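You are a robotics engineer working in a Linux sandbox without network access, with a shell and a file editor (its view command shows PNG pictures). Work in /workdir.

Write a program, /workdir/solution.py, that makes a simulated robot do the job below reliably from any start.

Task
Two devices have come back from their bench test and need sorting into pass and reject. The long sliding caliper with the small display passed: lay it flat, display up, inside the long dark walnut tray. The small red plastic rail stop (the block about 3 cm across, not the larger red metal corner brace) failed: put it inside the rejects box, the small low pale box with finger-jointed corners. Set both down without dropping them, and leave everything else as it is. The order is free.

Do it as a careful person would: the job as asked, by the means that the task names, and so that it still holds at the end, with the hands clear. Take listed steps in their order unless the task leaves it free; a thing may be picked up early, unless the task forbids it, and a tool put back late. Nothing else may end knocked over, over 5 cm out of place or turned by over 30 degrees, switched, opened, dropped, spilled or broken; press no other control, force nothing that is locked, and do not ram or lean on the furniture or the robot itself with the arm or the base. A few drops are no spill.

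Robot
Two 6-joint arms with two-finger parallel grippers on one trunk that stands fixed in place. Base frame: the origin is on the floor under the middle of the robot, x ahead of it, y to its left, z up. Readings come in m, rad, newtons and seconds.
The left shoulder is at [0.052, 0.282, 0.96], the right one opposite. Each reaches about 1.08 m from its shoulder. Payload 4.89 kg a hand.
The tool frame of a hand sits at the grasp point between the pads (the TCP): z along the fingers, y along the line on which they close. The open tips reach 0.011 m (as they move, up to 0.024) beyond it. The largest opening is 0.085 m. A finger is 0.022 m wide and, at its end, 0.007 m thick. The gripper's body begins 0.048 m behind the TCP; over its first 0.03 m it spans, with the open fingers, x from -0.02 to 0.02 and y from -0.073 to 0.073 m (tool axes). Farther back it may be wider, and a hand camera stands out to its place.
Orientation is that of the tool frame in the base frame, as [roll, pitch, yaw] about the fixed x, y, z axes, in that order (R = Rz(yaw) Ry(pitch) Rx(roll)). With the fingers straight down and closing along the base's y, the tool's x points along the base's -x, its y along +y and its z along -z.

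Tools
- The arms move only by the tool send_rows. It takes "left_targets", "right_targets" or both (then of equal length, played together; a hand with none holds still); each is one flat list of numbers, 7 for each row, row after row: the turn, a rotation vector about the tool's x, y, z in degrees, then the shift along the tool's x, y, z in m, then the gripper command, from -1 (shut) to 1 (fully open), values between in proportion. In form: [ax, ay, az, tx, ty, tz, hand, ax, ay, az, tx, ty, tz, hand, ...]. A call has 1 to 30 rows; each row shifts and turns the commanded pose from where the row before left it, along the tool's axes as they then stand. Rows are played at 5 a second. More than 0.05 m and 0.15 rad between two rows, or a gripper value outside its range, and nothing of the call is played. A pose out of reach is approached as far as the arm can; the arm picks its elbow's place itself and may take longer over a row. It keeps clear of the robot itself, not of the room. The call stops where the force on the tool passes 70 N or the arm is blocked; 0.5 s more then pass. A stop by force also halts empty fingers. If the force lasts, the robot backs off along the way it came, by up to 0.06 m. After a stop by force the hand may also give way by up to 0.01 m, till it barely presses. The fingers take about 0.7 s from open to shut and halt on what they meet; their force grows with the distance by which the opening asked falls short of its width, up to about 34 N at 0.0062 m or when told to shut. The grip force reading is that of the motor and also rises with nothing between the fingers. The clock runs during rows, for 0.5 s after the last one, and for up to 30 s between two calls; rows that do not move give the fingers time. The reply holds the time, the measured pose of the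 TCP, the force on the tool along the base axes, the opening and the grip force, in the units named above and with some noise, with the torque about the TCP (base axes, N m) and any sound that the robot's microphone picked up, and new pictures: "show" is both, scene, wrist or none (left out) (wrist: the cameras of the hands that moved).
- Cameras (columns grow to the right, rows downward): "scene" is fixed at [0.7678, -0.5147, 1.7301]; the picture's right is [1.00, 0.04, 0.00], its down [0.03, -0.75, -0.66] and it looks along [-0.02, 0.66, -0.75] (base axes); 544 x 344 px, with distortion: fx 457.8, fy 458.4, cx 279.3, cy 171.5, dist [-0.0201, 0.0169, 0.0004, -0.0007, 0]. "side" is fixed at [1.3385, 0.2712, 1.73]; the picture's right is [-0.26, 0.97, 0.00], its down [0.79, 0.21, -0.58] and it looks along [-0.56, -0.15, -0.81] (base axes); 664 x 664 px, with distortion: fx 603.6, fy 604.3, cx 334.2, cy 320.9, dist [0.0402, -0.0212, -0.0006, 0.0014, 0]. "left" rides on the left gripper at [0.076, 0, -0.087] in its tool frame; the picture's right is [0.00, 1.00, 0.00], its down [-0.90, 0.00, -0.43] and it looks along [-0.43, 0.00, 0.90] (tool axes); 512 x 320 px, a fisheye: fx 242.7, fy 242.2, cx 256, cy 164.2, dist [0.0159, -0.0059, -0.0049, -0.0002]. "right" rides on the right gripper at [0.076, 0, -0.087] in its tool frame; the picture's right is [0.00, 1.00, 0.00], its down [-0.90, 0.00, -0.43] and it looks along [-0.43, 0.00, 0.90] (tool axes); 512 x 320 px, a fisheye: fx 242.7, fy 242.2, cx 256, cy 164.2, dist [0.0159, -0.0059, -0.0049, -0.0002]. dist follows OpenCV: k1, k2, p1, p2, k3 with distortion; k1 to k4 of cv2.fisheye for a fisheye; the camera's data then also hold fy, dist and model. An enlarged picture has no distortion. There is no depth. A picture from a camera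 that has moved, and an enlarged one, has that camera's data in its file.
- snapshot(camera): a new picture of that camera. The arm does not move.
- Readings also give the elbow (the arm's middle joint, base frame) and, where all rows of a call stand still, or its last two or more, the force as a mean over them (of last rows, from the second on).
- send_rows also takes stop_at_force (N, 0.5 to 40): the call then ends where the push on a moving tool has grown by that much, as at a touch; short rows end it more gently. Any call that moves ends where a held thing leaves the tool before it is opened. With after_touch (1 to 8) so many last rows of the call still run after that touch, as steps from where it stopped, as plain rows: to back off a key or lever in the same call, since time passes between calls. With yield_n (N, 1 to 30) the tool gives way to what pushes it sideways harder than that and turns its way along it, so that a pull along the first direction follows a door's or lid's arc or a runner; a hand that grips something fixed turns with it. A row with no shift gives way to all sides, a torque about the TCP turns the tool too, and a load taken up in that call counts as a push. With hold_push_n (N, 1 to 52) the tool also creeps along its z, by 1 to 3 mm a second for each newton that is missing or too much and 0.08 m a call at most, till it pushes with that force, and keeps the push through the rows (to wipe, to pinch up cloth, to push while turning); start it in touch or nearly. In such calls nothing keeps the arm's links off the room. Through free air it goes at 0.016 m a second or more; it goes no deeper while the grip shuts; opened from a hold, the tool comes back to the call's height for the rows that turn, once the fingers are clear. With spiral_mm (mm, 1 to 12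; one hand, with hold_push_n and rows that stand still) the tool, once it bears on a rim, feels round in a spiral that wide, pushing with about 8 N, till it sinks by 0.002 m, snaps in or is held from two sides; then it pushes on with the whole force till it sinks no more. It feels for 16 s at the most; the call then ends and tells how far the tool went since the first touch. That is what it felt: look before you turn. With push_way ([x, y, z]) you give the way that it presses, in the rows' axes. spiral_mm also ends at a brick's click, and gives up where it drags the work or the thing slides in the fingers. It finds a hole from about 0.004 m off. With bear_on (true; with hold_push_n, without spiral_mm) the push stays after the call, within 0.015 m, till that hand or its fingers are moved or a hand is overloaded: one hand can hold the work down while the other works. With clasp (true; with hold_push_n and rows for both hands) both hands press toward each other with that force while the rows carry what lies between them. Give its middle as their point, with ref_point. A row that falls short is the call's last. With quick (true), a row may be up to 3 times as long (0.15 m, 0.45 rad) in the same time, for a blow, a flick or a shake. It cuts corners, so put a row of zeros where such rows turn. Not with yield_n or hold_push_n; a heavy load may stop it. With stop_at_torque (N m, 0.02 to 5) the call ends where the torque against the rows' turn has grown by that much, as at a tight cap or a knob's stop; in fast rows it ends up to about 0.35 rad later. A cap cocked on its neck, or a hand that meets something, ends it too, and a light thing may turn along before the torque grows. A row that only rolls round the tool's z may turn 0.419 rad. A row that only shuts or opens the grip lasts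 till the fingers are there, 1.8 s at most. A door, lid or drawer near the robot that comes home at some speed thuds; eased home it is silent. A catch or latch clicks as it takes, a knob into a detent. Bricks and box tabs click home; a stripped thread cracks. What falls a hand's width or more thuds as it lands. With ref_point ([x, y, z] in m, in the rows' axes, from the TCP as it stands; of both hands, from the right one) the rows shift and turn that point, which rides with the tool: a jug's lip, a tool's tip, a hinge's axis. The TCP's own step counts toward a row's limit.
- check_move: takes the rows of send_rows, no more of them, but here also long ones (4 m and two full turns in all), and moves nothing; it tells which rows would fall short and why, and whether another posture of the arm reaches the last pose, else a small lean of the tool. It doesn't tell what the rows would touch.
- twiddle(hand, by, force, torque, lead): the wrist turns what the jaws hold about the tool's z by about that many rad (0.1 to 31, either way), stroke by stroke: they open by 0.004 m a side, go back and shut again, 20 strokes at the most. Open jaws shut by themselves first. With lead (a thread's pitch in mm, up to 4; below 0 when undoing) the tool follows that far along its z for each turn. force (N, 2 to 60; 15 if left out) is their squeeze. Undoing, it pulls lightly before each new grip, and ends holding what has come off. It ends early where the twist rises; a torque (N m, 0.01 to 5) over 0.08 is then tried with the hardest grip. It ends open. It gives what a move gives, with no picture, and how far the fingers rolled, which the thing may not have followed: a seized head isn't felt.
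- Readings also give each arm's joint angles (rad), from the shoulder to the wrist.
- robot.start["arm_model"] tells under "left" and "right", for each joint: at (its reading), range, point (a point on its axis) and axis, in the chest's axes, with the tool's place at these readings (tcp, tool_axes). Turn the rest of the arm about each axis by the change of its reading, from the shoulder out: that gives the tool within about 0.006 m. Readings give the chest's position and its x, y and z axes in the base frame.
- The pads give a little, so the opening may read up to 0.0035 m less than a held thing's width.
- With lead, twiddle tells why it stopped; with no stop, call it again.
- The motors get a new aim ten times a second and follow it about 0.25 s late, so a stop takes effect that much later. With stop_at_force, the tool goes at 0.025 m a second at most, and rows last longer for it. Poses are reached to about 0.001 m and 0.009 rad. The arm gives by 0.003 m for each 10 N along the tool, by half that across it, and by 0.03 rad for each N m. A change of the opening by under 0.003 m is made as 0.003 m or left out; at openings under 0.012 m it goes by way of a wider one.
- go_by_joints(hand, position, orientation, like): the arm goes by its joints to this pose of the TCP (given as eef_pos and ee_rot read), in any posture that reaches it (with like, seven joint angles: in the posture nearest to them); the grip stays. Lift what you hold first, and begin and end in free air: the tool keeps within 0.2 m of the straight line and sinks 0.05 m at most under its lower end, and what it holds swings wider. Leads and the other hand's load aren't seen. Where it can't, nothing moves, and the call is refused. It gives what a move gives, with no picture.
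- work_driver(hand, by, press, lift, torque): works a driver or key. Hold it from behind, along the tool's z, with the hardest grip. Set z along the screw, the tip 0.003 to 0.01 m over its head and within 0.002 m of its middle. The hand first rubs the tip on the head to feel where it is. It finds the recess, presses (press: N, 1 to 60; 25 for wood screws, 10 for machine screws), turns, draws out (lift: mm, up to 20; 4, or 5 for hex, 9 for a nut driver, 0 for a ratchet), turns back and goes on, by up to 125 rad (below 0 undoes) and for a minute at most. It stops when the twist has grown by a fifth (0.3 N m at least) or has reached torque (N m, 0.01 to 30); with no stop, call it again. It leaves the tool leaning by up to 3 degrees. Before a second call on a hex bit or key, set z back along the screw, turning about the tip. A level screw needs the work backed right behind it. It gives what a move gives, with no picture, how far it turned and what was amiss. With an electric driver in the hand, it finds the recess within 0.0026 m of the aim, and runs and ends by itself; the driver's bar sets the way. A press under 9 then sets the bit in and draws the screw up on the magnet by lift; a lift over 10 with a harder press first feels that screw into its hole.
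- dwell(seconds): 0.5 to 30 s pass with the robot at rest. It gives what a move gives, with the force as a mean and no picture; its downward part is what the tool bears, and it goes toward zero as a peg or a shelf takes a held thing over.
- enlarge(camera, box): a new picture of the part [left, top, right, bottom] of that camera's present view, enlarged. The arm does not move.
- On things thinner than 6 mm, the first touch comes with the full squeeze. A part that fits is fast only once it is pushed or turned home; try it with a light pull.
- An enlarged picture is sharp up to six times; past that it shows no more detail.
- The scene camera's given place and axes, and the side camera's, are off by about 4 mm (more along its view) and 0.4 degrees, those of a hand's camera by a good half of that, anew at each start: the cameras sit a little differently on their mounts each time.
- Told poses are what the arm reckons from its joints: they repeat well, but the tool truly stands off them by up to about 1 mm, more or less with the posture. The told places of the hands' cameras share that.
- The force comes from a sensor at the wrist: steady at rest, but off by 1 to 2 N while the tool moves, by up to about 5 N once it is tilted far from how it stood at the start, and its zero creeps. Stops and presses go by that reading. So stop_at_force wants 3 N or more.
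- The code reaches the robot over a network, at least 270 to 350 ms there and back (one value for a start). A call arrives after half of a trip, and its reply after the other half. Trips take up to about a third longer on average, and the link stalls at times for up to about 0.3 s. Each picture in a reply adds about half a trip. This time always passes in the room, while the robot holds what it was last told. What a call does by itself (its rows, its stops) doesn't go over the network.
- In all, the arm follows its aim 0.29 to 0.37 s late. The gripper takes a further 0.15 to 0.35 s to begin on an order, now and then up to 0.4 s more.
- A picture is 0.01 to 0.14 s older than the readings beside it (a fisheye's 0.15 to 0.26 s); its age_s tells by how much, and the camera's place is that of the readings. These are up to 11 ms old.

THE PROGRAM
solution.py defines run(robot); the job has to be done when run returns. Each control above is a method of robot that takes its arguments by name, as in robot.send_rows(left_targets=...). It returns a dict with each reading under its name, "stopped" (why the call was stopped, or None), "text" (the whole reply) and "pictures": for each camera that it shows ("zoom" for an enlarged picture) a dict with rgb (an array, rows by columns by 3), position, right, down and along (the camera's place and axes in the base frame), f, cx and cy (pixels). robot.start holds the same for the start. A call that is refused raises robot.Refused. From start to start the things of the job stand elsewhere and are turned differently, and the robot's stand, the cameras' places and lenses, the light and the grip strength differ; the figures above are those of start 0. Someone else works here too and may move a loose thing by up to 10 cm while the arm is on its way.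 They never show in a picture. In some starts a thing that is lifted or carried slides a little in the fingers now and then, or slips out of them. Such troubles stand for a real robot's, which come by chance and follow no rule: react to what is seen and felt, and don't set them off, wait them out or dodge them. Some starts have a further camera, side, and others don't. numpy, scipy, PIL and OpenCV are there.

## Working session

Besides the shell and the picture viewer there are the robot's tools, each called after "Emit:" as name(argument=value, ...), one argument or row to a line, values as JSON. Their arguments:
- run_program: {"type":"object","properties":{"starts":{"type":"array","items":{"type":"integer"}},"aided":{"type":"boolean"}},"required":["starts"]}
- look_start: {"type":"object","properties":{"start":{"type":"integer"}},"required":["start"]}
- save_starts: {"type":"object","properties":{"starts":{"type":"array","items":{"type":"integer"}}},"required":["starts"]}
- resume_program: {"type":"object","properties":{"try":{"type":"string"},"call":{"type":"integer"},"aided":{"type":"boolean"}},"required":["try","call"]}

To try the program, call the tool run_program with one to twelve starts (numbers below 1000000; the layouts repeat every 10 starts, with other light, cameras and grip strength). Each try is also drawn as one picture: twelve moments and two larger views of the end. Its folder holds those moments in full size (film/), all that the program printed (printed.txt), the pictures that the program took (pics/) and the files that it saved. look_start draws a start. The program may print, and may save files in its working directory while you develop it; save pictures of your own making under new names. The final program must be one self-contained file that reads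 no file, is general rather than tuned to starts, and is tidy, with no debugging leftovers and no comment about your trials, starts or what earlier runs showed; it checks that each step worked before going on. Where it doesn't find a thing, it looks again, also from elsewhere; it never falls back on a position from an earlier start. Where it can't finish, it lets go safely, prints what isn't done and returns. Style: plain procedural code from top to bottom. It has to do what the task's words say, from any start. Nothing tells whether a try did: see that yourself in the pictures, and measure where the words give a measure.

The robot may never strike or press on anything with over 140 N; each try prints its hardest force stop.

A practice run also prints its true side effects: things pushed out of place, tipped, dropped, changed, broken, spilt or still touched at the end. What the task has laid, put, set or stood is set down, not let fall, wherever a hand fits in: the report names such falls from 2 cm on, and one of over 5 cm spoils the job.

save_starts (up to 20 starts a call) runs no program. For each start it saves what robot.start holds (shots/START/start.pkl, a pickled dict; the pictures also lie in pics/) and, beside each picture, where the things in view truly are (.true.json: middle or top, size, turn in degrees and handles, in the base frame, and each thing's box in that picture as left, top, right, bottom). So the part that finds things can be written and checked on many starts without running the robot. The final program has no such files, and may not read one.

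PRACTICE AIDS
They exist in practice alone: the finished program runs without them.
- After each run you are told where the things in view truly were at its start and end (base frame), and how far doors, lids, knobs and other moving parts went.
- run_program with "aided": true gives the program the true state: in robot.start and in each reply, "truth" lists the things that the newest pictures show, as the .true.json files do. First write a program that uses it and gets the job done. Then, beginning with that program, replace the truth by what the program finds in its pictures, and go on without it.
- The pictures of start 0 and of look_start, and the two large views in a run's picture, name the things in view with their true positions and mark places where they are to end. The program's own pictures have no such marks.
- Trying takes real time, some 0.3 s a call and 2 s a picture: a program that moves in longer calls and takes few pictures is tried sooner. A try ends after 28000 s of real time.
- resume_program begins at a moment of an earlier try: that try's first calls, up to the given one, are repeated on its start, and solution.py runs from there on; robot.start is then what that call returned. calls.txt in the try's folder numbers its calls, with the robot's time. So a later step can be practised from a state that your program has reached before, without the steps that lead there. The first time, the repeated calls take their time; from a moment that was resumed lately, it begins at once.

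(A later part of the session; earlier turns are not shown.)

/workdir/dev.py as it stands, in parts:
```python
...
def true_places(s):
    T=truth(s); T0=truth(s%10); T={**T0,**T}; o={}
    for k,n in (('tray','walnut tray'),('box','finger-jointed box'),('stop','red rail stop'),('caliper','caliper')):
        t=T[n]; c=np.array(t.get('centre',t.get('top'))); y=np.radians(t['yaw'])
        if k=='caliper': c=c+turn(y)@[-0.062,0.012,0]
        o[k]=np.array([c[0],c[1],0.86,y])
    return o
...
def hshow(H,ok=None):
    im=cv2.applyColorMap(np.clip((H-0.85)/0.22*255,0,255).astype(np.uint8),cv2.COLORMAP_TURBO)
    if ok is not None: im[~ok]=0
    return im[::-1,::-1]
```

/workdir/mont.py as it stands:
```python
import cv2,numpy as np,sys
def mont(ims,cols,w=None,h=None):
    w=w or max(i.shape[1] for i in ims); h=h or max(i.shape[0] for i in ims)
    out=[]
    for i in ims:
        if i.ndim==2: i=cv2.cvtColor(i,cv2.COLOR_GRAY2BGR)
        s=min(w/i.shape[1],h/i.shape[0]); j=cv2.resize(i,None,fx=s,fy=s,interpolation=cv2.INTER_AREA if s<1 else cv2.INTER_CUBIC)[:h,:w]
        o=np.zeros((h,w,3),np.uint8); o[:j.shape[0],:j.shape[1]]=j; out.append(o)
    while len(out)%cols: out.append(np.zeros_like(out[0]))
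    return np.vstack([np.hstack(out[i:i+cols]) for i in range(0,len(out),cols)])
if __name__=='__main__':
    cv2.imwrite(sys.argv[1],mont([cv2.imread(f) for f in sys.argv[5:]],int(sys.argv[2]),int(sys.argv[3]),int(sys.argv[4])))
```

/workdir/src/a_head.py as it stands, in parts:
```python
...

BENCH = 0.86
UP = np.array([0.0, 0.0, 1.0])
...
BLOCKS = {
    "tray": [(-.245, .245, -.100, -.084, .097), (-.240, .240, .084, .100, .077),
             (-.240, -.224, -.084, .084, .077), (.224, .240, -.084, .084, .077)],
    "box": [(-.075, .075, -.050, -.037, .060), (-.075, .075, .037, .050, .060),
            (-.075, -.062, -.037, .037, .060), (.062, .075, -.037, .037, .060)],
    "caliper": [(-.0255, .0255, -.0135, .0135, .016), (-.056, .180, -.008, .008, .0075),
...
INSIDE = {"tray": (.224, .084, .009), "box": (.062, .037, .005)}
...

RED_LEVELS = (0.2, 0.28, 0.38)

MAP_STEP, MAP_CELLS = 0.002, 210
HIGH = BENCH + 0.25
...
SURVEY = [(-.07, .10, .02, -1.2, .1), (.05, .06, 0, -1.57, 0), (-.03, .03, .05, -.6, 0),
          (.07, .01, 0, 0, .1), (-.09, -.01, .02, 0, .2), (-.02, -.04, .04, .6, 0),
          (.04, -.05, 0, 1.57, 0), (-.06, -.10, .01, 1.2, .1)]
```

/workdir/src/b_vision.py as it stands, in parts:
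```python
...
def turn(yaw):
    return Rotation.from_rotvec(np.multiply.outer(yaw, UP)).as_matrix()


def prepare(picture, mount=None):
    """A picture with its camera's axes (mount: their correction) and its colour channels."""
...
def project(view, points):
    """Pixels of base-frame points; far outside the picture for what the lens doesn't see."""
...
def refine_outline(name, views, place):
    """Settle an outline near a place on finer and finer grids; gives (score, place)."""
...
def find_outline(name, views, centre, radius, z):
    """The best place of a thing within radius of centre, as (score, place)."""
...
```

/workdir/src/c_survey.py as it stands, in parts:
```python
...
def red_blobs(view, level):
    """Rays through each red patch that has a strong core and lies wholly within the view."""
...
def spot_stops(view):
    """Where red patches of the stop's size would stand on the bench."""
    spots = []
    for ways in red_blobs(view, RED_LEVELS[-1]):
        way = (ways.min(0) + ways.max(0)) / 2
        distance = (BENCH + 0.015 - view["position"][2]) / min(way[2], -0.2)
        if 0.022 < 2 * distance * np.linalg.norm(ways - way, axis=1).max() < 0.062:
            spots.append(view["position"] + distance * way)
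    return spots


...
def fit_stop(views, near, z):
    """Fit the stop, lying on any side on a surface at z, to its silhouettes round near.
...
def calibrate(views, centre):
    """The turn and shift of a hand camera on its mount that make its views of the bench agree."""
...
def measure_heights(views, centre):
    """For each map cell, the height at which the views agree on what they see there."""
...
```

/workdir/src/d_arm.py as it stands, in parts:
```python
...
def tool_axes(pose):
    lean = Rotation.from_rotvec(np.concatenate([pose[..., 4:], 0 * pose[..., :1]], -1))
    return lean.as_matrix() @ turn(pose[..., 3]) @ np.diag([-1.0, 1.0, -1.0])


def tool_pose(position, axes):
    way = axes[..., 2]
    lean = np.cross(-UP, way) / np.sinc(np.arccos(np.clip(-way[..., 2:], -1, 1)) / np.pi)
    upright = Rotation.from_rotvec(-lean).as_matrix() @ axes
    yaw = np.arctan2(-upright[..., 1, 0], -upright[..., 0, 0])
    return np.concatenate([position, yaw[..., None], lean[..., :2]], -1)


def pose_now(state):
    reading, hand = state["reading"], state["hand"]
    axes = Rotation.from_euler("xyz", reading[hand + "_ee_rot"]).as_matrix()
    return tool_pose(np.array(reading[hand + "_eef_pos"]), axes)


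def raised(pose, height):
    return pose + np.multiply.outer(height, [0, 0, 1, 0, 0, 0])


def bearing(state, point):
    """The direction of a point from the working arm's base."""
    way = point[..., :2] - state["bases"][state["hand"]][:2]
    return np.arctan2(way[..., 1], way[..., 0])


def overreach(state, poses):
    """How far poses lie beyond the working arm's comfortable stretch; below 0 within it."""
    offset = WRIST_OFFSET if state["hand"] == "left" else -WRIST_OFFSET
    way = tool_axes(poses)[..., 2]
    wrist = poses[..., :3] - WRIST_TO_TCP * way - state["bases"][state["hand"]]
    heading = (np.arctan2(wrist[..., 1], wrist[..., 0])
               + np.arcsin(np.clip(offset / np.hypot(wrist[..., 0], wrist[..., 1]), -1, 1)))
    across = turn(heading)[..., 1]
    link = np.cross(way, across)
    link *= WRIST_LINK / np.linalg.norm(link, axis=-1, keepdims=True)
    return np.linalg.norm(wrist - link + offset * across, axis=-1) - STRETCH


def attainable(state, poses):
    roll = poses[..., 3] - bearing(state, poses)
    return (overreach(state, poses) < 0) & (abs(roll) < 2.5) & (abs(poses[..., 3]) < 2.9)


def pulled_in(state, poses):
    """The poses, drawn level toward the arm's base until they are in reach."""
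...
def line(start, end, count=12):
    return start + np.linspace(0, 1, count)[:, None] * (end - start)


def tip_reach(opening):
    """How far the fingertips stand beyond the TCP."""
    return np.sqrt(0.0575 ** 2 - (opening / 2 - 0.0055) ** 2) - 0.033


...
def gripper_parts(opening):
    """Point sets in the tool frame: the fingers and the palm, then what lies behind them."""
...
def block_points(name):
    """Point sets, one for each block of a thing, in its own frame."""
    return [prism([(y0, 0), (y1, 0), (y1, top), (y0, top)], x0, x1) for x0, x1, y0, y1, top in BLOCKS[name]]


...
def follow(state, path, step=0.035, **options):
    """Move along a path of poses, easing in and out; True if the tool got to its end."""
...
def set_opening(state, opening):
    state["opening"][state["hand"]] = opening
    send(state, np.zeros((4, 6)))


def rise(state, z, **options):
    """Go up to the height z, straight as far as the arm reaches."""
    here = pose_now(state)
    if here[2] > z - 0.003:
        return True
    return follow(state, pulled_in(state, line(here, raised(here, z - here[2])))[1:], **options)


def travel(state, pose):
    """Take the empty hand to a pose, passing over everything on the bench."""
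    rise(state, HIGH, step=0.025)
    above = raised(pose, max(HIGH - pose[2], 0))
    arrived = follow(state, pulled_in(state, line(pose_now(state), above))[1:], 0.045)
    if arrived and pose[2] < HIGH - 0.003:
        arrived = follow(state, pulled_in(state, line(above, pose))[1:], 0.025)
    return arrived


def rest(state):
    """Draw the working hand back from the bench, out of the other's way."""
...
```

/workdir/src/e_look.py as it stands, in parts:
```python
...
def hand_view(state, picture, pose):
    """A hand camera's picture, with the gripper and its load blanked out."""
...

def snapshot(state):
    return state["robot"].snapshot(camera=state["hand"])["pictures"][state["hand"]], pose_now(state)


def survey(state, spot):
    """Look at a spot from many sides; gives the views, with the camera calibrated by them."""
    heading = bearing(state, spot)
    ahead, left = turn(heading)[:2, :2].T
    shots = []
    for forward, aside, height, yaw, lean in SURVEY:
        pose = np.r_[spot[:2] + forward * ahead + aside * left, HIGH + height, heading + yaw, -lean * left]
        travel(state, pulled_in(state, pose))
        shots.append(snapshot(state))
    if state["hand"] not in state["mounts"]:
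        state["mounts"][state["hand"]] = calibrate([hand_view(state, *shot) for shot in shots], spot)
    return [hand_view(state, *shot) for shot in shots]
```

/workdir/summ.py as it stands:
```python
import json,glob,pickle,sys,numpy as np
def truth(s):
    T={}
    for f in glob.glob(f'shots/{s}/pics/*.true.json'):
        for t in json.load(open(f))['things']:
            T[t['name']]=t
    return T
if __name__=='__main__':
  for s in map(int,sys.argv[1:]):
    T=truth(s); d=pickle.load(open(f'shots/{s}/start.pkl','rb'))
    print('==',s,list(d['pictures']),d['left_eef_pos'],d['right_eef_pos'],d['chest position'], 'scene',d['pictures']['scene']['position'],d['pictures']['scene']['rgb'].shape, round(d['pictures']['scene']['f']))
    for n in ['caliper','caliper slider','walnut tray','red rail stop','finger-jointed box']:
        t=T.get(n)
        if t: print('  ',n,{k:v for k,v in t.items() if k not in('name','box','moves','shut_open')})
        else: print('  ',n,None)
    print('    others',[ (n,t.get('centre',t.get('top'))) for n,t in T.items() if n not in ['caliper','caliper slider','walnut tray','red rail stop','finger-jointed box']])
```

```bash
cd /workdir; python3 - <<'E'
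s=open('src/e_look.py').read()
s=s[:s.index('def snapshot(state):')]
s+='''def snapshot(state):
    return state["robot"].snapshot(camera=state["hand"])["pictures"][state["hand"]], pose_now(state)


def survey(state, spot):
    """Look at a spot from many sides; gives the views, with the camera calibrated by them."""
    heading = bearing(state, spot)
    ahead, left = turn(heading)[:2, :2].T
    shots = []
    for forward, aside, height, yaw, lean in SURVEY:
        pose = np.r_[spot[:2] + forward * ahead + aside * left, HIGH + height, heading + yaw, -lean * left]
        travel(state, pulled_in(state, pose))
        shots.append(snapshot(state))
    if state["hand"] not in state["mounts"]:
        state["mounts"][state["hand"]] = calibrate([hand_view(state, *shot) for shot in shots], spot)
    return [hand_view(state, *shot) for shot in shots]


def to_base(place, points):
    return place[:3] + points @ turn(place[3]).T


def to_own(place, points):
    return (points - place[:3]) @ turn(place[3])


def solid(state, name):
    """A thing's point sets where it was last seen."""
    return [to_base(state["places"][name], part) for part in state["shapes"][name]]


def within(state, container, points):
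    """Whether all the points lie between a container's walls."""
    return (container in state["places"]
            and (abs(to_own(state["places"][container], points))[..., :2] < INSIDE[container][:2]).all())


def support(state, point):
    """The height of the floor or bench under a point."""
    return BENCH + sum(INSIDE[name][2] for name in INSIDE if within(state, name, point))


def raster(centre, parts):
    """A height map of point sets, each taken as a level-topped block."""
    heights = np.full((2 * MAP_CELLS + 1,) * 2, BENCH, np.float32)
    for part in sorted(parts, key=lambda part: part[:, 2].max()):
        cells = np.rint((part[:, 1::-1] - centre[1::-1]) / MAP_STEP).astype(np.int32) + MAP_CELLS
        cv2.fillConvexPoly(heights, cv2.convexHull(cells), float(part[:, 2].max()))
    return heights


def note_outline(state, name, views, spot):
    """Note where the views show the tray, the box or the caliper."""
    for z in (BENCH, BENCH + INSIDE["tray"][2]) if name == "caliper" else (BENCH,):
        score, place = find_outline(name, views, spot, SWEEP[name], z)
        if name == "caliper" and support(state, place[:3]) != z:
            place[2] = support(state, place[:3])
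            score, place = refine_outline(name, views, place)
        print("   survey", name, round(score, 2), place.round(4))  # DEV
        if score > SURE[name]:
            state["places"][name] = place
            return


def note_stop(state, views, spot):
    """Note where most of the views show a red thing of the stop's shape."""
    spots = [found for view in views for found in spot_stops(view)
             if np.linalg.norm(found[:2] - spot[:2]) < SWEEP["stop"]]
    groups = [[other for other in spots if np.linalg.norm(other - found) < 0.02] for found in spots]
    group = max(groups, key=len, default=[])
    if len(group) >= 2:
        near = np.mean(group, 0)
        z = support(state, near)
        misfit, place, parts = fit_stop(views, near, z)
        print("   survey stop", len(group), round(misfit, 4), place.round(4))  # DEV
        if misfit < 0.003 or (place is not None and z > BENCH):
            state["places"]["stop"], state["shapes"]["stop"] = place, parts


def explore(state, spot):
    """Survey a spot; note the things there and a height map of whatever else stands about."""
    views = survey(state, spot)
    places = state["places"]
    for name in SWEEP:
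        if name in places and np.linalg.norm(places[name][:2] - spot[:2]) < SWEEP[name] - 0.02:
            del places[name]
        if name == "stop":
            note_stop(state, views, spot)
        else:
            note_outline(state, name, views, spot)
    heights = measure_heights(views, spot)
    known = raster(spot, [np.vstack(solid(state, name)) for name in places])
    heights[heights < cv2.dilate(known, np.ones((13, 13))) + 0.015] = BENCH
    _, labels, sizes, _ = cv2.connectedComponentsWithStats((heights > BENCH + 0.01).astype(np.uint8))
    state["clutter"] = spot, np.where(sizes[labels, cv2.CC_STAT_AREA] > 100, heights, BENCH)


def glance(state, camera):
    """Rough spots of the box, the caliper and the stop, from a fixed camera."""
    view = prepare(state["robot"].snapshot(camera=camera)["pictures"][camera])
    middle = view["position"] + view["axes"][:, 2] * (BENCH - view["position"][2]) / view["axes"][2, 2]
    spots = {"box": find_outline("box", [view], middle, 0.55, BENCH)[1][:3]}
    score, place = find_outline("caliper", [view], spots["box"], 0.35, BENCH)
    if score > SURE["caliper"]:
        spots["caliper"] = place[:3]
    reds = [spot for spot in spot_stops(view)
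            if min(np.linalg.norm((spot - base)[:2]) for base in state["bases"].values()) < 1]
    if reds:
        spots["stop"] = min(reds, key=lambda spot: np.linalg.norm(spot - spots["box"]))
    return spots


def look_closely(state, name):
    """Correct a thing's place by a picture from where the hand is; False if it isn't there."""
    picture, pose = snapshot(state)
    view = hand_view(state, picture, pose)
    place = state["places"][name]
    if name == "stop":
        near = np.vstack(solid(state, name)).mean(0)
        half = 0.055 * view["f"] / np.linalg.norm(near - view["position"])
        pixel = project(view, near)
        box = np.clip(np.r_[pixel - half, pixel + half], 0, 2 * view["light"].shape[::-1]).astype(int)
        if min(box[2:] - box[:2]) < half:
            return False
        zoom = state["robot"].enlarge(camera=state["hand"], box=box.tolist())["pictures"]["zoom"]
        misfit, place, parts = fit_stop([hand_view(state, zoom, pose)], near, place[2])
        print("   close stop", round(misfit, 4), place)  # DEV
        if misfit > 0.0012:
            return False
        state["shapes"][name] = parts
    else:
        score, place = refine_outline(name, [view], place)
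        print("   close", name, round(score, 2), place.round(4))  # DEV
        if score < SURE[name]:
            return False
    state["places"][name] = place
    return True
'''
open('src/e_look.py','w').write(s)
h=open('src/a_head.py').read()
h=h.replace('RED_LEVELS =','''# How far round a surveyed spot each thing is looked for, and the score that shows it is there.
SWEEP = {"tray": .36, "box": .26, "caliper": .26, "stop": .3}
SURE = {"tray": .16, "box": .25, "caliper": .26}
RED_LEVELS =''',1)
h=h.replace('MAP_STEP, MAP_CELLS = 0.002, 210','MAP_STEP, MAP_CELLS, LEVEL_STEP, LEVELS = 0.002, 210, 0.003, 86')
h+='''# Where to survey again, ahead of and left of the likeliest spot, while a thing isn't found.
LOOKOUTS = [(0, 0), (0, 0), (0, .25), (0, -.25), (-.2, 0), (.15, 0)]

# Grips on the caliper's housing: x, y, height of the tips, yaw, width, and a handicap.
CALIPER_GRIPS = [(0, .002, .0088, np.pi / 2, .051, 0), (0, .004, .0088, np.pi / 2, .051, .0005),
                 (.010, 0, .003, 0, .027, .004)]
# Leans of the fingers about their closing line, and forward tilts for reaching a far container.
LEANS = (0, -.12, .12, -.24, .24, -.36, .36)
TILTS = {"tray": (0,), "box": (0, .1, .2, .3, .4)}
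HOVER, SPARE_OPENING = 0.05, 0.012
'''
open('src/a_head.py','w').write(h)
E
cat > src/f_plan.py <<'E'


# ---------------------------------------------------------------- planning

def obstacle_field(state, handled):
    """The distance, up to 3 cm, to all but the bench and the handled thing, on a grid in space."""
    centre, clutter = state["clutter"]
    parts = [part for name in state["places"] if name != handled for part in solid(state, name)]
    heights = np.maximum(clutter, raster(centre, parts))
    flat = MAP_STEP * np.array([cv2.distanceTransform((heights < z + 0.001).astype(np.uint8), cv2.DIST_L2, 5)
                                for z in BENCH + LEVEL_STEP * np.arange(LEVELS)])
    flat = np.minimum(flat, 0.03) ** 2
    squares = flat.copy()
    for k in range(1, 11):
        np.minimum(squares[k:], flat[:-k] + ((k - 0.5) * LEVEL_STEP) ** 2, out=squares[k:])
    return centre, np.sqrt(squares)


def gap_at(field, points):
    centre, gaps = field
    cells = (points - [centre[0], centre[1], BENCH]) / [MAP_STEP, MAP_STEP, LEVEL_STEP]
    cells = np.clip(cells + [MAP_CELLS + .5, MAP_CELLS + .5, .5], 0, [2 * MAP_CELLS, 2 * MAP_CELLS, LEVELS - 1])
    i, j, level = np.moveaxis(cells.astype(int), -1, 0)
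    return gaps[level, i, j]


def clearance(field, points, poses):
    """The least gap that points of the tool frame leave at each pose."""
    return gap_at(field, poses[..., None, :3] + points @ tool_axes(poses).swapaxes(-1, -2)).min(-1)


def shaft_clearance(state, field, points, poses):
    """The least gap on the last stretch of the way down to each pose."""
    return np.min([clearance(field, points, pulled_in(state, raised(poses, height)))
                   for height in (0, 0.03, 0.06)], 0)


def grips(state, name):
    if name == "caliper":
        return CALIPER_GRIPS
    points = np.vstack(state["shapes"][name])
    low, high = points.min(0), points.max(0)
    middle = (low + high) / 2
    walls = (middle + points[points[:, 2] > 0.01].mean(0)) / 2
    return [(walls[0], middle[1], .003, 0, high[1] - low[1], 0),
            (middle[0], walls[1], .003, np.pi / 2, high[0] - low[0], 0)]


def in_tool_frame(parts, pose):
    return [(part - pose[:3]) @ tool_axes(pose) for part in parts]


def plan_drop(state, field, grasp, width, load, container):
    """The best pose in which to set down a load that was taken up in grasp, as (score, pose)."""
    place = state["places"][container]
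    body = np.vstack(load + gripper_parts(width)[:2])
    points = np.vstack(load + gripper_parts(width + SPARE_OPENING))
    grid = np.array(list(itertools.product(np.linspace(-1, 1, 9), np.linspace(-1, 1, 7))))
    best = -1, None
    for tilt in TILTS[container]:
        tipping = Rotation.from_rotvec(-tilt * turn(bearing(state, place))[:, 1]).as_matrix()
        for spin in place[3] - grasp[3] + np.radians(np.arange(0, 360, 10)):
            axes = tipping @ turn(spin) @ tool_axes(grasp)
            extent = body @ axes.T @ turn(place[3])
            low, high = extent.min(0), extent.max(0)
            room = INSIDE[container][:2] - (high - low)[:2] / 2 - 0.007
            if room.min() < 0:
                continue
            spots = np.c_[grid * room - (low + high)[:2] / 2, np.full(len(grid), INSIDE[container][2] - low[2])]
            poses = tool_pose(to_base(place, spots), np.tile(axes, (len(grid), 1, 1)))
            poses = poses[attainable(state, raised(poses, 0.015))]
            poses = poses[clearance(field, points[::6], poses) > max(best[0], 0.004)] if len(poses) else poses
            if len(poses):
                gaps = shaft_clearance(state, field, points, poses)
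                scores = (gaps - 0.012 * tilt - 0.002 * abs(poses[:, 3] - grasp[3])
                          - 0.002 * np.linalg.norm(poses[:, :2] - grasp[:2], axis=1) - (gaps < 0.004))
                if scores.max() > max(best[0], -0.5):
                    best = scores.max(), poses[scores.argmax()]
        if best[0] > 0.006:
            break
    return best


def plan_carry(state, field, points, start, end):
    """The lowest way up, across and down that keeps the points clear, as three paths; or None."""
    for z in np.arange(max(start[2], end[2]) + 0.02, HIGH + 0.02, 0.01):
        corners = [start, raised(start, z - start[2]), raised(end, z - end[2]), end]
        up, across, down = [pulled_in(state, line(*corners[k:k + 2], 30)) for k in range(3)]
        gaps = [clearance(field, points, path) for path in (up, across, down[::-1])]
        if gaps[1].min() > 0.02 and all(gap.min() >= min(gap[0] - 0.003, 0.004) for gap in gaps[::2]):
            return up, across, down
    return None


def plan_grasp(state, name, container):
    """The best grasp from which the thing can be carried into its container, as (pose, width)."""
    field = obstacle_field(state, name)
    place, here = state["places"][name], pose_now(state)
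    options = []
    for (x, y, tips, yaw, width, handicap), flip, lean in itertools.product(grips(state, name), (0, np.pi), LEANS):
        yaw = (place[3] + yaw + flip + np.pi) % (2 * np.pi) - np.pi
        pose = np.r_[to_base(place, np.array([x, y, tips + 0.006 + 0.011 * abs(lean)])), yaw, lean * turn(yaw)[:2, 1]]
        pose[:3] -= (tip_reach(width) - 0.006) * tool_axes(pose)[:, 2]
        gap = shaft_clearance(state, field, np.vstack(gripper_parts(width + SPARE_OPENING)), pose)
        if gap > 0.003 and attainable(state, raised(pose, 0.015)):
            eye = raised(pose, HOVER)[:3] + tool_axes(pose) @ [0.076, 0, -0.087]
            sight = gap_at(field, line(eye, place[:3] + 0.01 * UP, 40)).min()
            options.append((min(gap, 0.012) + 0.4 * min(sight, 0.012) - 0.012 * abs(lean) - handicap
                            - 0.001 * abs(yaw - here[3]), pose, width))
    best = -1, None
    for score, pose, width in sorted(options, key=lambda option: -option[0])[:14]:
        if score + 0.011 < best[0]:
            break
        load = in_tool_frame(solid(state, name), pose)
        ease, drop = plan_drop(state, field, pose, width, load, container)
        score += min(ease, 0.011)
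        if drop is not None and score > best[0]:
            if plan_carry(state, field, np.vstack(load + gripper_parts(width)), pose, drop):
                best = score, (pose, width)
    return best[1]
E
cat > t12.py <<'E'
from dev import *
def mkstate(s):
    d=load(f'shots/{s}/start.pkl')
    st={"reading":d,"mounts":{},"load":[],"opening":{"left":.085,"right":.085},"bases":{},"homes":{},"places":{},"shapes":{n:block_points(n) for n in BLOCKS}}
    for h in ("left","right"):
        st["hand"]=h; st["homes"][h]=pose_now(st); st["bases"][h]=np.array(d["chest position"])+d["arm_model"][h]["point"][0]
    return st
if __name__=='__main__':
  ims=[]
  for s in (0,2,5,9):
    st=mkstate(s); T=true_places(s)
    for (c,V),(name,cont) in zip(load(f'runs/006_start{s}/surveys.pkl'),(('stop','box'),('caliper','tray'))):
        V=[{k:(x.astype(np.float32) if k in ("light","pale","blue","red") else x) for k,x in v.items()} for v in V]
        st['hand']=min(st["bases"],key=lambda h:max(np.linalg.norm((T[p][:3]-st["bases"][h])[:2]) for p in (name,cont)))
        globals()['survey']=lambda st,spot:V
        import dev; dev.survey=lambda st,spot:V
        explore(st,c); t=time.time()
        g=plan_grasp(st,name,cont); print(s,name,st['hand'],g,f'{time.time()-t:.1f}s')
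        f=obstacle_field(st,name)
        if g:
            L=in_tool_frame(solid(st,name),g[0]); sc,d=plan_drop(st,f,g[0],g[1],L,cont)
            P=np.vstack(L+gripper_parts(g[1])); legs=plan_carry(st,f,P,g[0],d)
            print('    drop',round(sc,4),d,'gap pick',clearance(f,np.vstack(gripper_parts(g[1]+.012)),g[0]),'carry z',legs[1][0],[clearance(f,P,l).min().round(4) for l in legs],overreach(st,np.array([g[0],d])))
        H=np.maximum(st['clutter'][1],raster(c,[p for n in st['places'] for p in solid(st,n)])); im=np.ascontiguousarray(hshow(H))
        if g:
            for pose in (g[0],d):
                q=pose[:3]+np.vstack(L+gripper_parts(g[1])[:4])@tool_axes(pose).T; ij=(210-np.rint((q[:,:2]-c[:2])/.002)).astype(int).clip(0,420); im[ij[:,0],ij[:,1]]=255
        ims.append(im)
  cv2.imwrite('v/m.png',mont(ims,4))
E
python3 t12.py
```

```text
   survey tray 0.25 [0.913  0.2325 0.86   6.2828]
   survey box 0.4 [0.911  0.0375 0.86   0.0628]
   survey caliper 0.47 [ 0.7975  0.101   0.86   -0.0112]
   survey stop 7 0.0013 [ 0.6772 -0.0571  0.86    5.5152]
0 stop left (array([ 0.6759, -0.0558,  0.8869, -0.7679,  0.    ,  0.    ]), np.float64(0.028000000000000004)) 2.4s
    drop 0.0031 [ 0.9175  0.0324  0.8951 -1.508  -0.082  -0.1824] gap pick 0.03 carry z [ 0.6759 -0.0558  0.9751 -0.7679  0.      0.    ] [np.float32(0.03), np.float32(0.0258), np.float32(0.0075)] [-0.1202 -0.0084]
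   survey tray 0.27 [0.905 0.233 0.86  0.   ]
   survey box 0.44 [0.911  0.038  0.86   0.0698]
   survey caliper 0.41 [0.7975 0.1    0.86   0.0112]
   survey stop 6 0.0016 [ 0.677  -0.0577  0.86    5.5501]
0 caliper left (array([ 0.7975,  0.104 ,  0.8897,  1.582 , -0.    , -0.    ]), 0.051) 0.7s
    drop 0.0284 [ 0.8183  0.2627  0.8987  1.5708  0.     -0.    ] gap pick 0.004 carry z [0.7975 0.104  1.0387 1.582  0.     0.    ] [np.float32(0.0), np.float32(0.0225), np.float32(0.0288)] [-0.0959 -0.121 ]
   survey tray 0.22 [ 0.7365 -0.5505  0.86    5.4894]
   survey box 0.47 [ 0.5395 -0.7195  0.86    0.7435]
   survey caliper 0.51 [ 0.5625 -0.5625  0.86    5.5013]
   survey stop 7 0.0013 [ 0.3621 -0.5472  0.86    2.7925]
2 stop right (array([ 0.3638, -0.5478,  0.8869, -0.3491,  0.    ,  0.    ]), np.float64(0.028000000000000004)) 1.6s
    drop 0.0071 [ 0.5344 -0.7139  0.8919 -0.8273  0.     -0.    ] gap pick 0.03 carry z [ 0.3638 -0.5478  0.9719 -0.3491  0.      0.    ] [np.float32(0.03), np.float32(0.0255), np.float32(0.01)] [-0.5454 -0.3333]
   survey tray 0.26 [ 0.732  -0.5451  0.86    5.4978]
   survey box 0.44 [ 0.541  -0.7181  0.86    0.7191]
   survey caliper 0.46 [ 0.5635 -0.5621  0.86    5.4845]
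   survey stop 5 0.0018 [ 0.3614 -0.5474  0.86    2.8972]
2 caliper right (array([ 0.5637, -0.5619,  0.8909,  0.7721,  0.0837, -0.086 ]), 0.051) 0.7s
    drop 0.018 [ 0.6812 -0.4382  0.8999  0.7854  0.0849 -0.0849] gap pick 0.014 carry z [ 0.5637 -0.5619  1.0399  0.7721  0.0837 -0.086 ] [np.float32(0.0044), np.float32(0.0225), np.float32(0.0184)] [-0.3817 -0.2907]
   survey tray 0.25 [0.9125 0.1825 0.86   6.2853]
   survey box 0.38 [ 0.9205 -0.0495  0.86    1.5708]
   survey caliper 0.53 [0.797  0.05   0.86   0.0112]
   survey stop 8 0.0007 [ 0.8179 -0.0926  0.86    2.3038]
5 stop right (array([ 0.8124, -0.0976,  0.8887,  0.733 ,  0.1606, -0.1784]), np.float64(0.032)) 1.1s
    drop 0.0058 [ 0.9128 -0.0495  0.8937 -0.     -0.     -0.24  ] gap pick 0.0175752 carry z [ 0.8124 -0.0976  0.9737  0.733   0.1606 -0.1784] [np.float32(0.0208), np.float32(0.0255), np.float32(0.0075)] [-0.1377 -0.0244]
   survey tray 0.27 [0.913 0.184 0.86  0.   ]
   survey box 0.42 [ 0.921  -0.049   0.86    1.5708]
   survey caliper 0.37 [ 0.7965  0.0515  0.86   -0.0112]
   survey stop 7 0.0013 [ 0.8181 -0.0928  0.86    2.3038]
5 caliper left (array([ 0.7965,  0.0517,  0.8909,  1.5596,  0.12  , -0.0013]), 0.051) 0.7s
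    drop 0.0196 [ 0.8015  0.2235  0.8999  1.5708  0.12   -0.    ] gap pick 0.012430707 carry z [ 0.7965  0.0517  1.0399  1.5596  0.12   -0.0013] [np.float32(0.008), np.float32(0.0225), np.float32(0.02)] [-0.0612 -0.12  ]
   survey tray 0.26 [0.957  0.181  0.86   6.2836]
   survey box 0.42 [ 0.962  -0.035   0.86    3.0404]
   survey caliper 0.51 [0.8455 0.0495 0.86   0.0168]
   survey stop 8 0.0009 [ 0.814  -0.0352  0.86    5.62  ]
9 stop right None 1.2s
   survey tray 0.25 [0.955  0.181  0.86   6.2832]
   survey box 0.42 [ 0.963  -0.035   0.86    3.0334]
   survey caliper 0.42 [ 0.8455  0.049   0.86   -0.0112]
   survey stop 8 0.0015 [ 0.8141 -0.0367  0.86    5.6549]
9 caliper left (array([ 0.8455,  0.0512,  0.8909,  1.5596,  0.12  , -0.0013]), 0.051) 0.7s
    drop 0.0216 [ 0.8435  0.2225  0.8999  1.5708  0.12   -0.    ] gap pick 0.010000001 carry z [ 0.7927  0.076   1.0999  1.5596  0.12   -0.0013] [np.float32(0.004), np.float32(0.03), np.float32(0.022)] [-0.0183 -0.0804]
```

View /workdir/v/m.png

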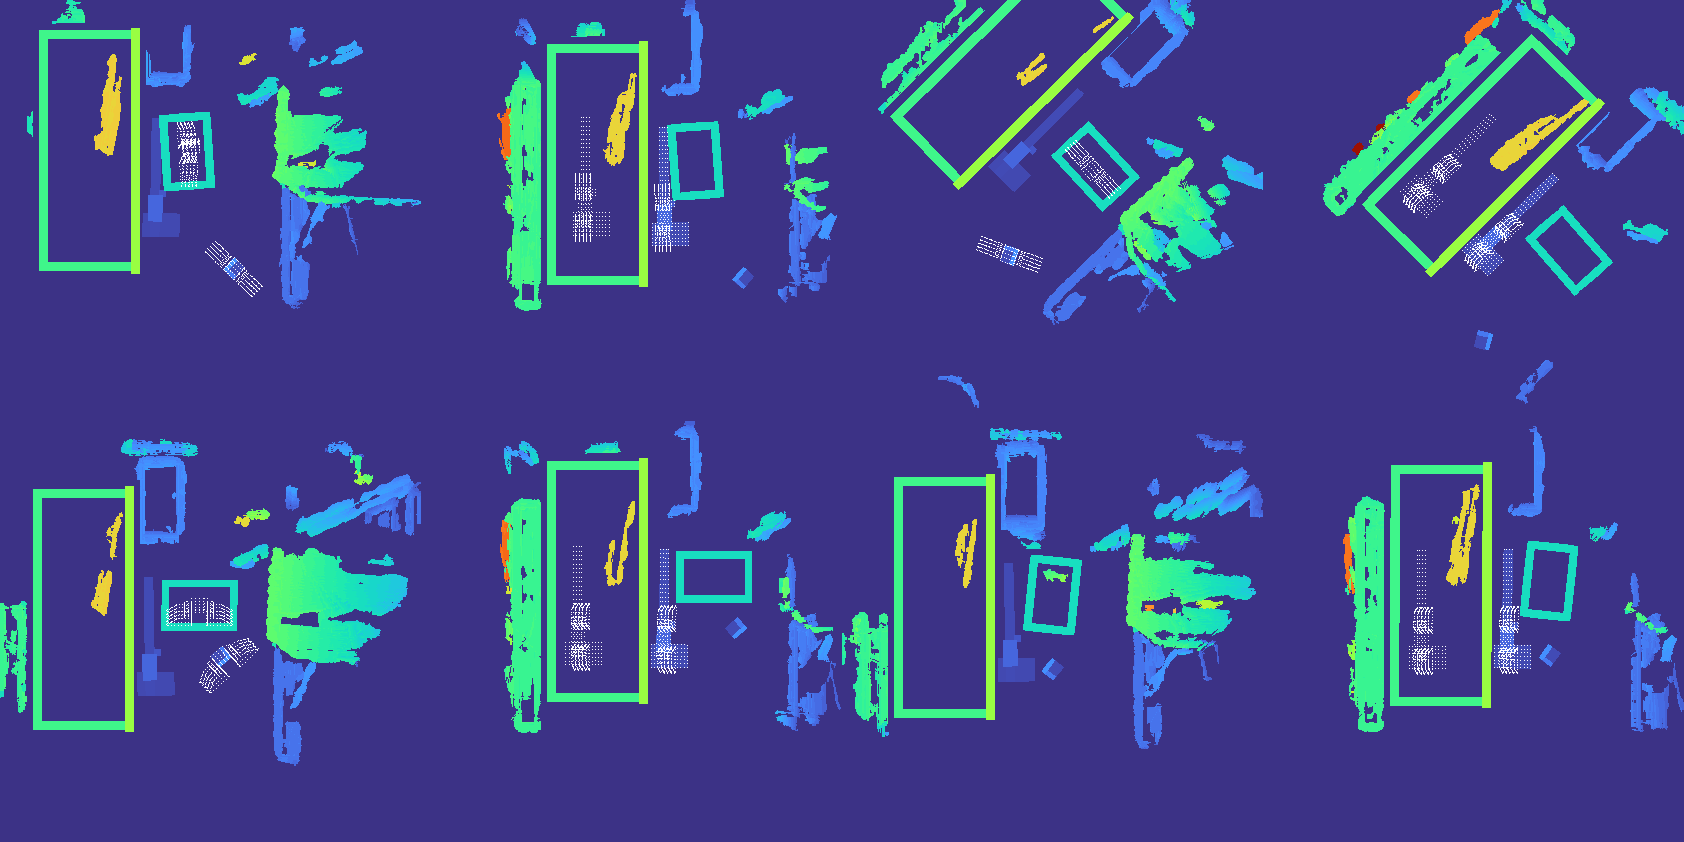

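```bash
cd /workdir; python3 - <<'E'
s=open('src/e_look.py').read()
old=s[s.index('    heights = measure_heights(views, spot)'):s.index('def glance')]
new='''    heights = measure_heights(views, spot)
    known = raster(spot, [np.vstack(solid(state, name)) + (name == "box") * UP for name in places])
    heights[heights < cv2.dilate(known, np.ones((13, 13))) + 0.015] = BENCH
    _, labels, sizes, _ = cv2.connectedComponentsWithStats((heights > BENCH + 0.01).astype(np.uint8))
    heights[sizes[labels, cv2.CC_STAT_AREA] < 100] = BENCH
    state["clutter"] = spot, cv2.morphologyEx(heights, cv2.MORPH_CLOSE, np.ones((15, 15)))


'''
s=s.replace(old,new)
open('src/e_look.py','w').write(s)
s=open('src/f_plan.py').read()
s=s.replace("- 0.002 * np.linalg.norm(poses[:, :2] - grasp[:2], axis=1) - (gaps < 0.004))","- 0.02 * (overreach(state, poses) - overreach(state, grasp)) - (gaps < 0.004))")
s=s.replace("poses = poses[clearance(field, points[::6], poses) > max(best[0], 0.004)] if len(poses) else poses","poses = poses[clearance(field, points[::6], poses) >= 0.004] if len(poses) else poses")
s=s.replace("- 0.02 * (overreach(state, poses) - overreach(state, grasp))","- 0.02 * (distance(state, poses) - distance(state, place))")
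open('src/f_plan.py','w').write(s)
s=open('src/d_arm.py').read()
s=s.replace('''def overreach(state''','''def distance(state, point):
    return np.linalg.norm(point[..., :2] - state["bases"][state["hand"]][:2], axis=-1)


def overreach(state''')
s=s.replace("arrived = follow(state, pulled_in(state, line(above, pose))[1:], 0.025)","arrived = follow(state, pulled_in(state, line(above, pose))[1:], 0.02, stop_at_force=6)")
open('src/d_arm.py','w').write(s)
E
sed -i 's/distance = (BENCH + 0.015/length = (BENCH + 0.015/; s/2 \* distance \* np/2 * length * np/; s/+ distance \* way)/+ length * way)/' src/c_survey.py
cat > src/g_job.py <<'E'


# ---------------------------------------------------------------- the job

def take_hand(state, hand):
    """Work on with this hand, the other one drawn back."""
    state["hand"] = "left" if hand == "right" else "right"
    rest(state)
    state["hand"] = hand


def seek(state, name, container, far_hand):
    """Survey until a thing and its container are both seen, from elsewhere if need be."""
    places = state["places"]
    cameras = [camera for camera in ("scene", "side") if camera in state["robot"].start["pictures"]]
    for attempt, offset in enumerate(LOOKOUTS):
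        rough = {known: place[:3] for known, place in places.items()}
        if name not in places or container not in places:
            rest(state)
            rough = {**glance(state, cameras[attempt % len(cameras)]), **rough}
        ends = [rough[known] for known in (name, container) if known in rough] or [rough["box"]]
        hands = sorted(state["bases"], key=lambda hand: max(distance({**state, "hand": hand}, end) for end in ends))
        take_hand(state, hands[far_hand])
        spot = np.mean(ends, 0)
        if name not in places or container not in places:
            spot += turn(bearing(state, spot))[:, :2] @ offset
        explore(state, spot)
        if name in places and container in places:
            if np.linalg.norm((places[name] + places[container])[:2] / 2 - spot[:2]) < 0.15:
                return True
    return False


def stowed(state, name, container):
    """Whether the thing was last seen between the container's walls."""
    points = np.vstack(solid(state, name))
    return within(state, container, points.mean(0) if name == "stop" else points)


def approach(state, name, container):
    """Hover over a thing until a close look bears the plan out; gives (grasp, width) or None."""
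    for attempt in range(4):
        plan = plan_grasp(state, name, container)
        if plan is None:
            state["far_hand"] = not state["far_hand"]
            return None
        print("   plan", plan[0].round(4), plan[1])  # DEV
        hover = pulled_in(state, raised(plan[0], HOVER))
        miss = pose_now(state) - hover
        close = np.linalg.norm(miss[:3]) < 0.03 and np.linalg.norm(miss[3:]) < 0.3
        state["opening"][state["hand"]] = plan[1] + SPARE_OPENING
        if not (follow(state, [hover], 0.01, stop_at_force=6) if close else travel(state, hover)):
            return None
        if close and attempt:
            return plan
        if not look_closely(state, name):
            return None
    return None


def holds(state, width):
    return abs(state["reading"][state["hand"] + "_opening"] - width + 0.001) < 0.005


def let_go(state, width):
    """Open the fingers a little and draw them up clear."""
    set_opening(state, width + SPARE_OPENING)
    state["load"] = []
    rise(state, pose_now(state)[2] + 0.07, step=0.01, stop_at_force=8)


def take(state, name, grasp, width):
    """Come down on a grasp and close the fingers; True if they hold the thing."""
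    follow(state, pulled_in(state, line(pose_now(state), grasp))[1:], 0.003, stop_at_force=4)
    print("   at grasp", (pose_now(state) - grasp).round(4))  # DEV
    if np.linalg.norm((pose_now(state) - grasp)[:3]) < 0.003:
        set_opening(state, 0)
        print("   gripped", state["reading"][state["hand"] + "_opening"], state["reading"][state["hand"] + "_ft_force"])  # DEV
        if holds(state, width):
            state["load"] = in_tool_frame(solid(state, name), pose_now(state))
            return True
    let_go(state, width)
    return False


def set_down(state, path):
    """Lower the load along a path until it bears on something; True if that is at the path's end."""
    end = path[-1]
    if follow(state, np.vstack([path[path[:, 2] > end[2] + 0.015], raised(end, 0.015)]), 0.005, stop_at_force=4):
        follow(state, [raised(end, -0.012)], 0.0015, stop_at_force=3)
    print("   set down", (pose_now(state) - end).round(4), state["reading"][state["hand"] + "_ft_force"])  # DEV
    return pose_now(state)[2] < end[2] + 0.012


def carry(state, name, container, grasp, width):
    """Take the held thing into its container and lower it till it rests there; True if it does."""
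    points = np.vstack(state["load"] + gripper_parts(width))
    start, looked = grasp, False
    for _ in range(5):
        field = obstacle_field(state, name)
        drop = plan_drop(state, field, grasp, width, state["load"], container)[1]
        paths = drop is not None and plan_carry(state, field, points, start, drop)
        if not paths:
            return False
        print("   drop", drop.round(4), "via", paths[1][0, 2])  # DEV
        for path in paths[:2]:
            arrived = follow(state, path[1:], 0.01, stop_at_force=8)
            print("   leg", arrived, state["reading"][state["hand"] + "_opening"], state["reading"][state["hand"] + "_ft_force"], state["reading"][state["hand"] + "_torque"])  # DEV
            if not (arrived and holds(state, width)):
                return False
        if not look_closely(state, container):
            return False
        return set_down(state, paths[2]) and holds(state, width)
    return False


def confirm(state, name, container):
    """Look down into a container; True if the thing lies in it."""
    places = state["places"]
    if name not in places or container not in places:
        return False
    heading = bearing(state, places[name])
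    state["opening"][state["hand"]] = 0.085
    travel(state, pulled_in(state, np.r_[places[name][:2] + 0.02 * turn(heading)[:2, 0], HIGH, heading, 0, 0]))
    if not look_closely(state, container):
        return False
    if name == "caliper":
        return look_closely(state, name) and stowed(state, name, container)
    view = hand_view(state, *snapshot(state))
    ways = [blob.mean(0) for blob in red_blobs(view, RED_LEVELS[-1])]
    return any(within(state, container, view["position"] + way * (BENCH + 0.02 - view["position"][2]) / way[2])
               for way in ways)


def put_away(state, name, container):
    """Bring a thing into its container; True once it is seen there."""
    state["far_hand"] = False
    for _ in range(5):
        if not seek(state, name, container, state["far_hand"]):
            return False
        if stowed(state, name, container):
            return True
        plan = approach(state, name, container)
        if plan is None or not take(state, name, *plan):
            continue
        grasp, width = pose_now(state), plan[1]
        place = state["places"][name]
        done = carry(state, name, container, grasp, width)
        if not done and holds(state, width):
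            print("   PUT BACK")  # DEV
            rise(state, HIGH)
            travel(state, raised(grasp, 0.03))
            set_down(state, line(pose_now(state), grasp))
        pose = pose_now(state)
        spin = pose[3] - grasp[3]
        where = pose[:3] + tool_axes(pose) @ in_tool_frame([place[:3]], grasp)[0]
        state["places"][name] = np.r_[where[:2], support(state, where), place[3] + spin]
        let_go(state, width)
        if done and confirm(state, name, container):
            return True
    return False


def run(robot):
    state = {"robot": robot, "reading": robot.start, "bases": {}, "homes": {}, "mounts": {}, "opening": {},
             "load": [], "places": {}, "shapes": {name: block_points(name) for name in BLOCKS}}
    for hand in ("left", "right"):
        state["hand"] = hand
        state["bases"][hand] = np.add(robot.start["chest position"], robot.start["arm_model"][hand]["point"][0])
        state["homes"][hand] = pose_now(state)
        state["opening"][hand] = 0.085
    for name, container in JOBS:
        print("JOB", name, put_away(state, name, container), state["reading"]["t"])  # DEV
    for name, container in JOBS[:1]:
        if not (confirm(state, name, container) or put_away(state, name, container)):
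            print(f"Not done: the {name} is not in the {container}.")
    rest(state)
E
sed -i 's/^BENCH = 0.86/JOBS = [("stop", "box"), ("caliper", "tray")]\nBENCH = 0.86/' src/a_head.py
cat > rec.py <<'E'


# ==== development recorder
import pickle as _pk, time as _tm
_NAMES=("red rail stop","caliper","finger-jointed box","walnut tray","caliper slider")
class _Rec:
    def __init__(s, robot): s.r=robot; s.start=robot.start; s.Refused=robot.Refused; s.log=[('start',{},robot.start)]; s.T={}; s.see(robot.start)
    def see(s,o):
        for t in o.get('truth',None) or []:
            if t['name'] in _NAMES:
                c=t.get('centre',t.get('top')) if 'now' not in t else [t['now']]
                v=np.r_[c,t.get('yaw',0)/1000,t.get('tilt',0)/1000]
                if t['name'] not in s.T or abs(v-s.T[t['name']]).max()>0.0015:
                    if t['name'] in s.T: print('  [truth call %d]'%(len(s.log)-1),t['name'],c,t.get('yaw'),t.get('tilt'))
                    s.T[t['name']]=v
    def __getattr__(s, n):
        f=getattr(s.r,n)
        def g(**kw):
            o=f(**kw); s.log.append((n,kw,o)); s.see(o)
            if o.get('stopped'): print('  [call %d t=%.1f] stopped:'%(len(s.log)-1,o.get('t',-1)),o['stopped'][:110])
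            for l in o.get('text','').split('\n'):
                if any(w in l for w in ('sound','heard','thud','short','click')): print('  [call %d]'%(len(s.log)-1),l[:200])
            return o
        return g
_run=run
_explore=explore
_MAPS=[]
def explore(state,spot):
    _explore(state,spot); _MAPS.append((state['hand'],state['mounts'][state['hand']],state['clutter'][0],state['clutter'][1].astype(np.float16),dict(state['places'])))
def run(robot):
    np.set_printoptions(suppress=True,linewidth=170)
    r=_Rec(robot)
    try: _run(r)
    finally: _pk.dump(r.log,open('log.pkl','wb')); _pk.dump(_MAPS,open('maps.pkl','wb'))
E
cat > build.sh <<'E'
#!/bin/bash
cd /workdir
if [ "$1" = final ]; then cat src/*.py | grep -v '# DEV$' > solution.py; else cat src/*.py rec.py > solution.py; fi
python3 -m py_compile solution.py && wc -l solution.py
E
chmod +x build.sh; ./build.sh; python3 t12.py | grep -v survey
```

```text
1007 solution.py
0 stop left (array([ 0.6759, -0.0558,  0.8869, -0.7679,  0.    ,  0.    ]), np.float64(0.028000000000000004)) 2.6s
    drop 0.0035 [ 0.9175  0.0324  0.8951 -1.508  -0.082  -0.1824] gap pick 0.03 carry z [ 0.6759 -0.0558  0.9751 -0.7679  0.      0.    ] [np.float32(0.03), np.float32(0.0258), np.float32(0.0075)] [-0.1202 -0.0084]
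0 caliper left (array([ 0.7975,  0.104 ,  0.8897,  1.582 , -0.    , -0.    ]), 0.051) 0.7s
    drop 0.0307 [ 0.7935  0.2627  0.8987  1.5708  0.     -0.    ] gap pick 0.004 carry z [0.7975 0.104  1.0387 1.582  0.     0.    ] [np.float32(0.0), np.float32(0.0225), np.float32(0.0284)] [-0.0959 -0.1447]
2 stop right (array([ 0.3638, -0.5478,  0.8869, -0.3491,  0.    ,  0.    ]), np.float64(0.028000000000000004)) 1.5s
    drop 0.0077 [ 0.5344 -0.7139  0.8919 -0.8273  0.     -0.    ] gap pick 0.03 carry z [ 0.3638 -0.5478  0.9719 -0.3491  0.      0.    ] [np.float32(0.03), np.float32(0.0255), np.float32(0.01)] [-0.5454 -0.3333]
2 caliper right (array([ 0.5637, -0.5619,  0.8909,  0.7721,  0.0837, -0.086 ]), 0.051) 0.7s
    drop 0.02 [ 0.6637 -0.4207  0.8999  0.7854  0.0849 -0.0849] gap pick 0.014 carry z [ 0.5637 -0.5619  1.0399  0.7721  0.0837 -0.086 ] [np.float32(0.0044), np.float32(0.0225), np.float32(0.0184)] [-0.3817 -0.3085]
5 stop right (array([ 0.8124, -0.0976,  0.8887,  0.733 ,  0.1606, -0.1784]), np.float64(0.032)) 1.0s
    drop 0.0062 [ 0.9128 -0.0495  0.8937 -0.     -0.     -0.24  ] gap pick 0.0175752 carry z [ 0.8124 -0.0976  0.9737  0.733   0.1606 -0.1784] [np.float32(0.0208), np.float32(0.0255), np.float32(0.0075)] [-0.1377 -0.0244]
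5 caliper left (array([ 0.7965,  0.0517,  0.8909,  1.5596,  0.12  , -0.0013]), 0.051) 0.7s
    drop 0.0228 [ 0.7768  0.2235  0.8999  1.5708  0.12   -0.    ] gap pick 0.012430707 carry z [ 0.7965  0.0517  1.0399  1.5596  0.12   -0.0013] [np.float32(0.008), np.float32(0.0225), np.float32(0.02)] [-0.0612 -0.1431]
9 stop right (array([ 0.8122, -0.0375,  0.8894,  0.9076,  0.2837, -0.2216]), np.float64(0.032)) 1.6s
    drop 0.0015 [ 0.9733 -0.0327  0.8976  1.3238  0.4285 -0.2746] gap pick 0.009604687 carry z [ 0.8122 -0.0375  0.9776  0.9076  0.2837 -0.2216] [np.float32(0.0125), np.float32(0.0285), np.float32(0.0073)] [-0.136  -0.0063]
9 caliper left (array([ 0.8455,  0.0512,  0.8909,  1.5596,  0.12  , -0.0013]), 0.051) 0.8s
    drop 0.0248 [ 0.8188  0.2225  0.8999  1.5708  0.12   -0.    ] gap pick 0.010000001 carry z [ 0.7927  0.076   1.0999  1.5596  0.12   -0.0013] [np.float32(0.004), np.float32(0.03), np.float32(0.022)] [-0.0183 -0.1037]
```

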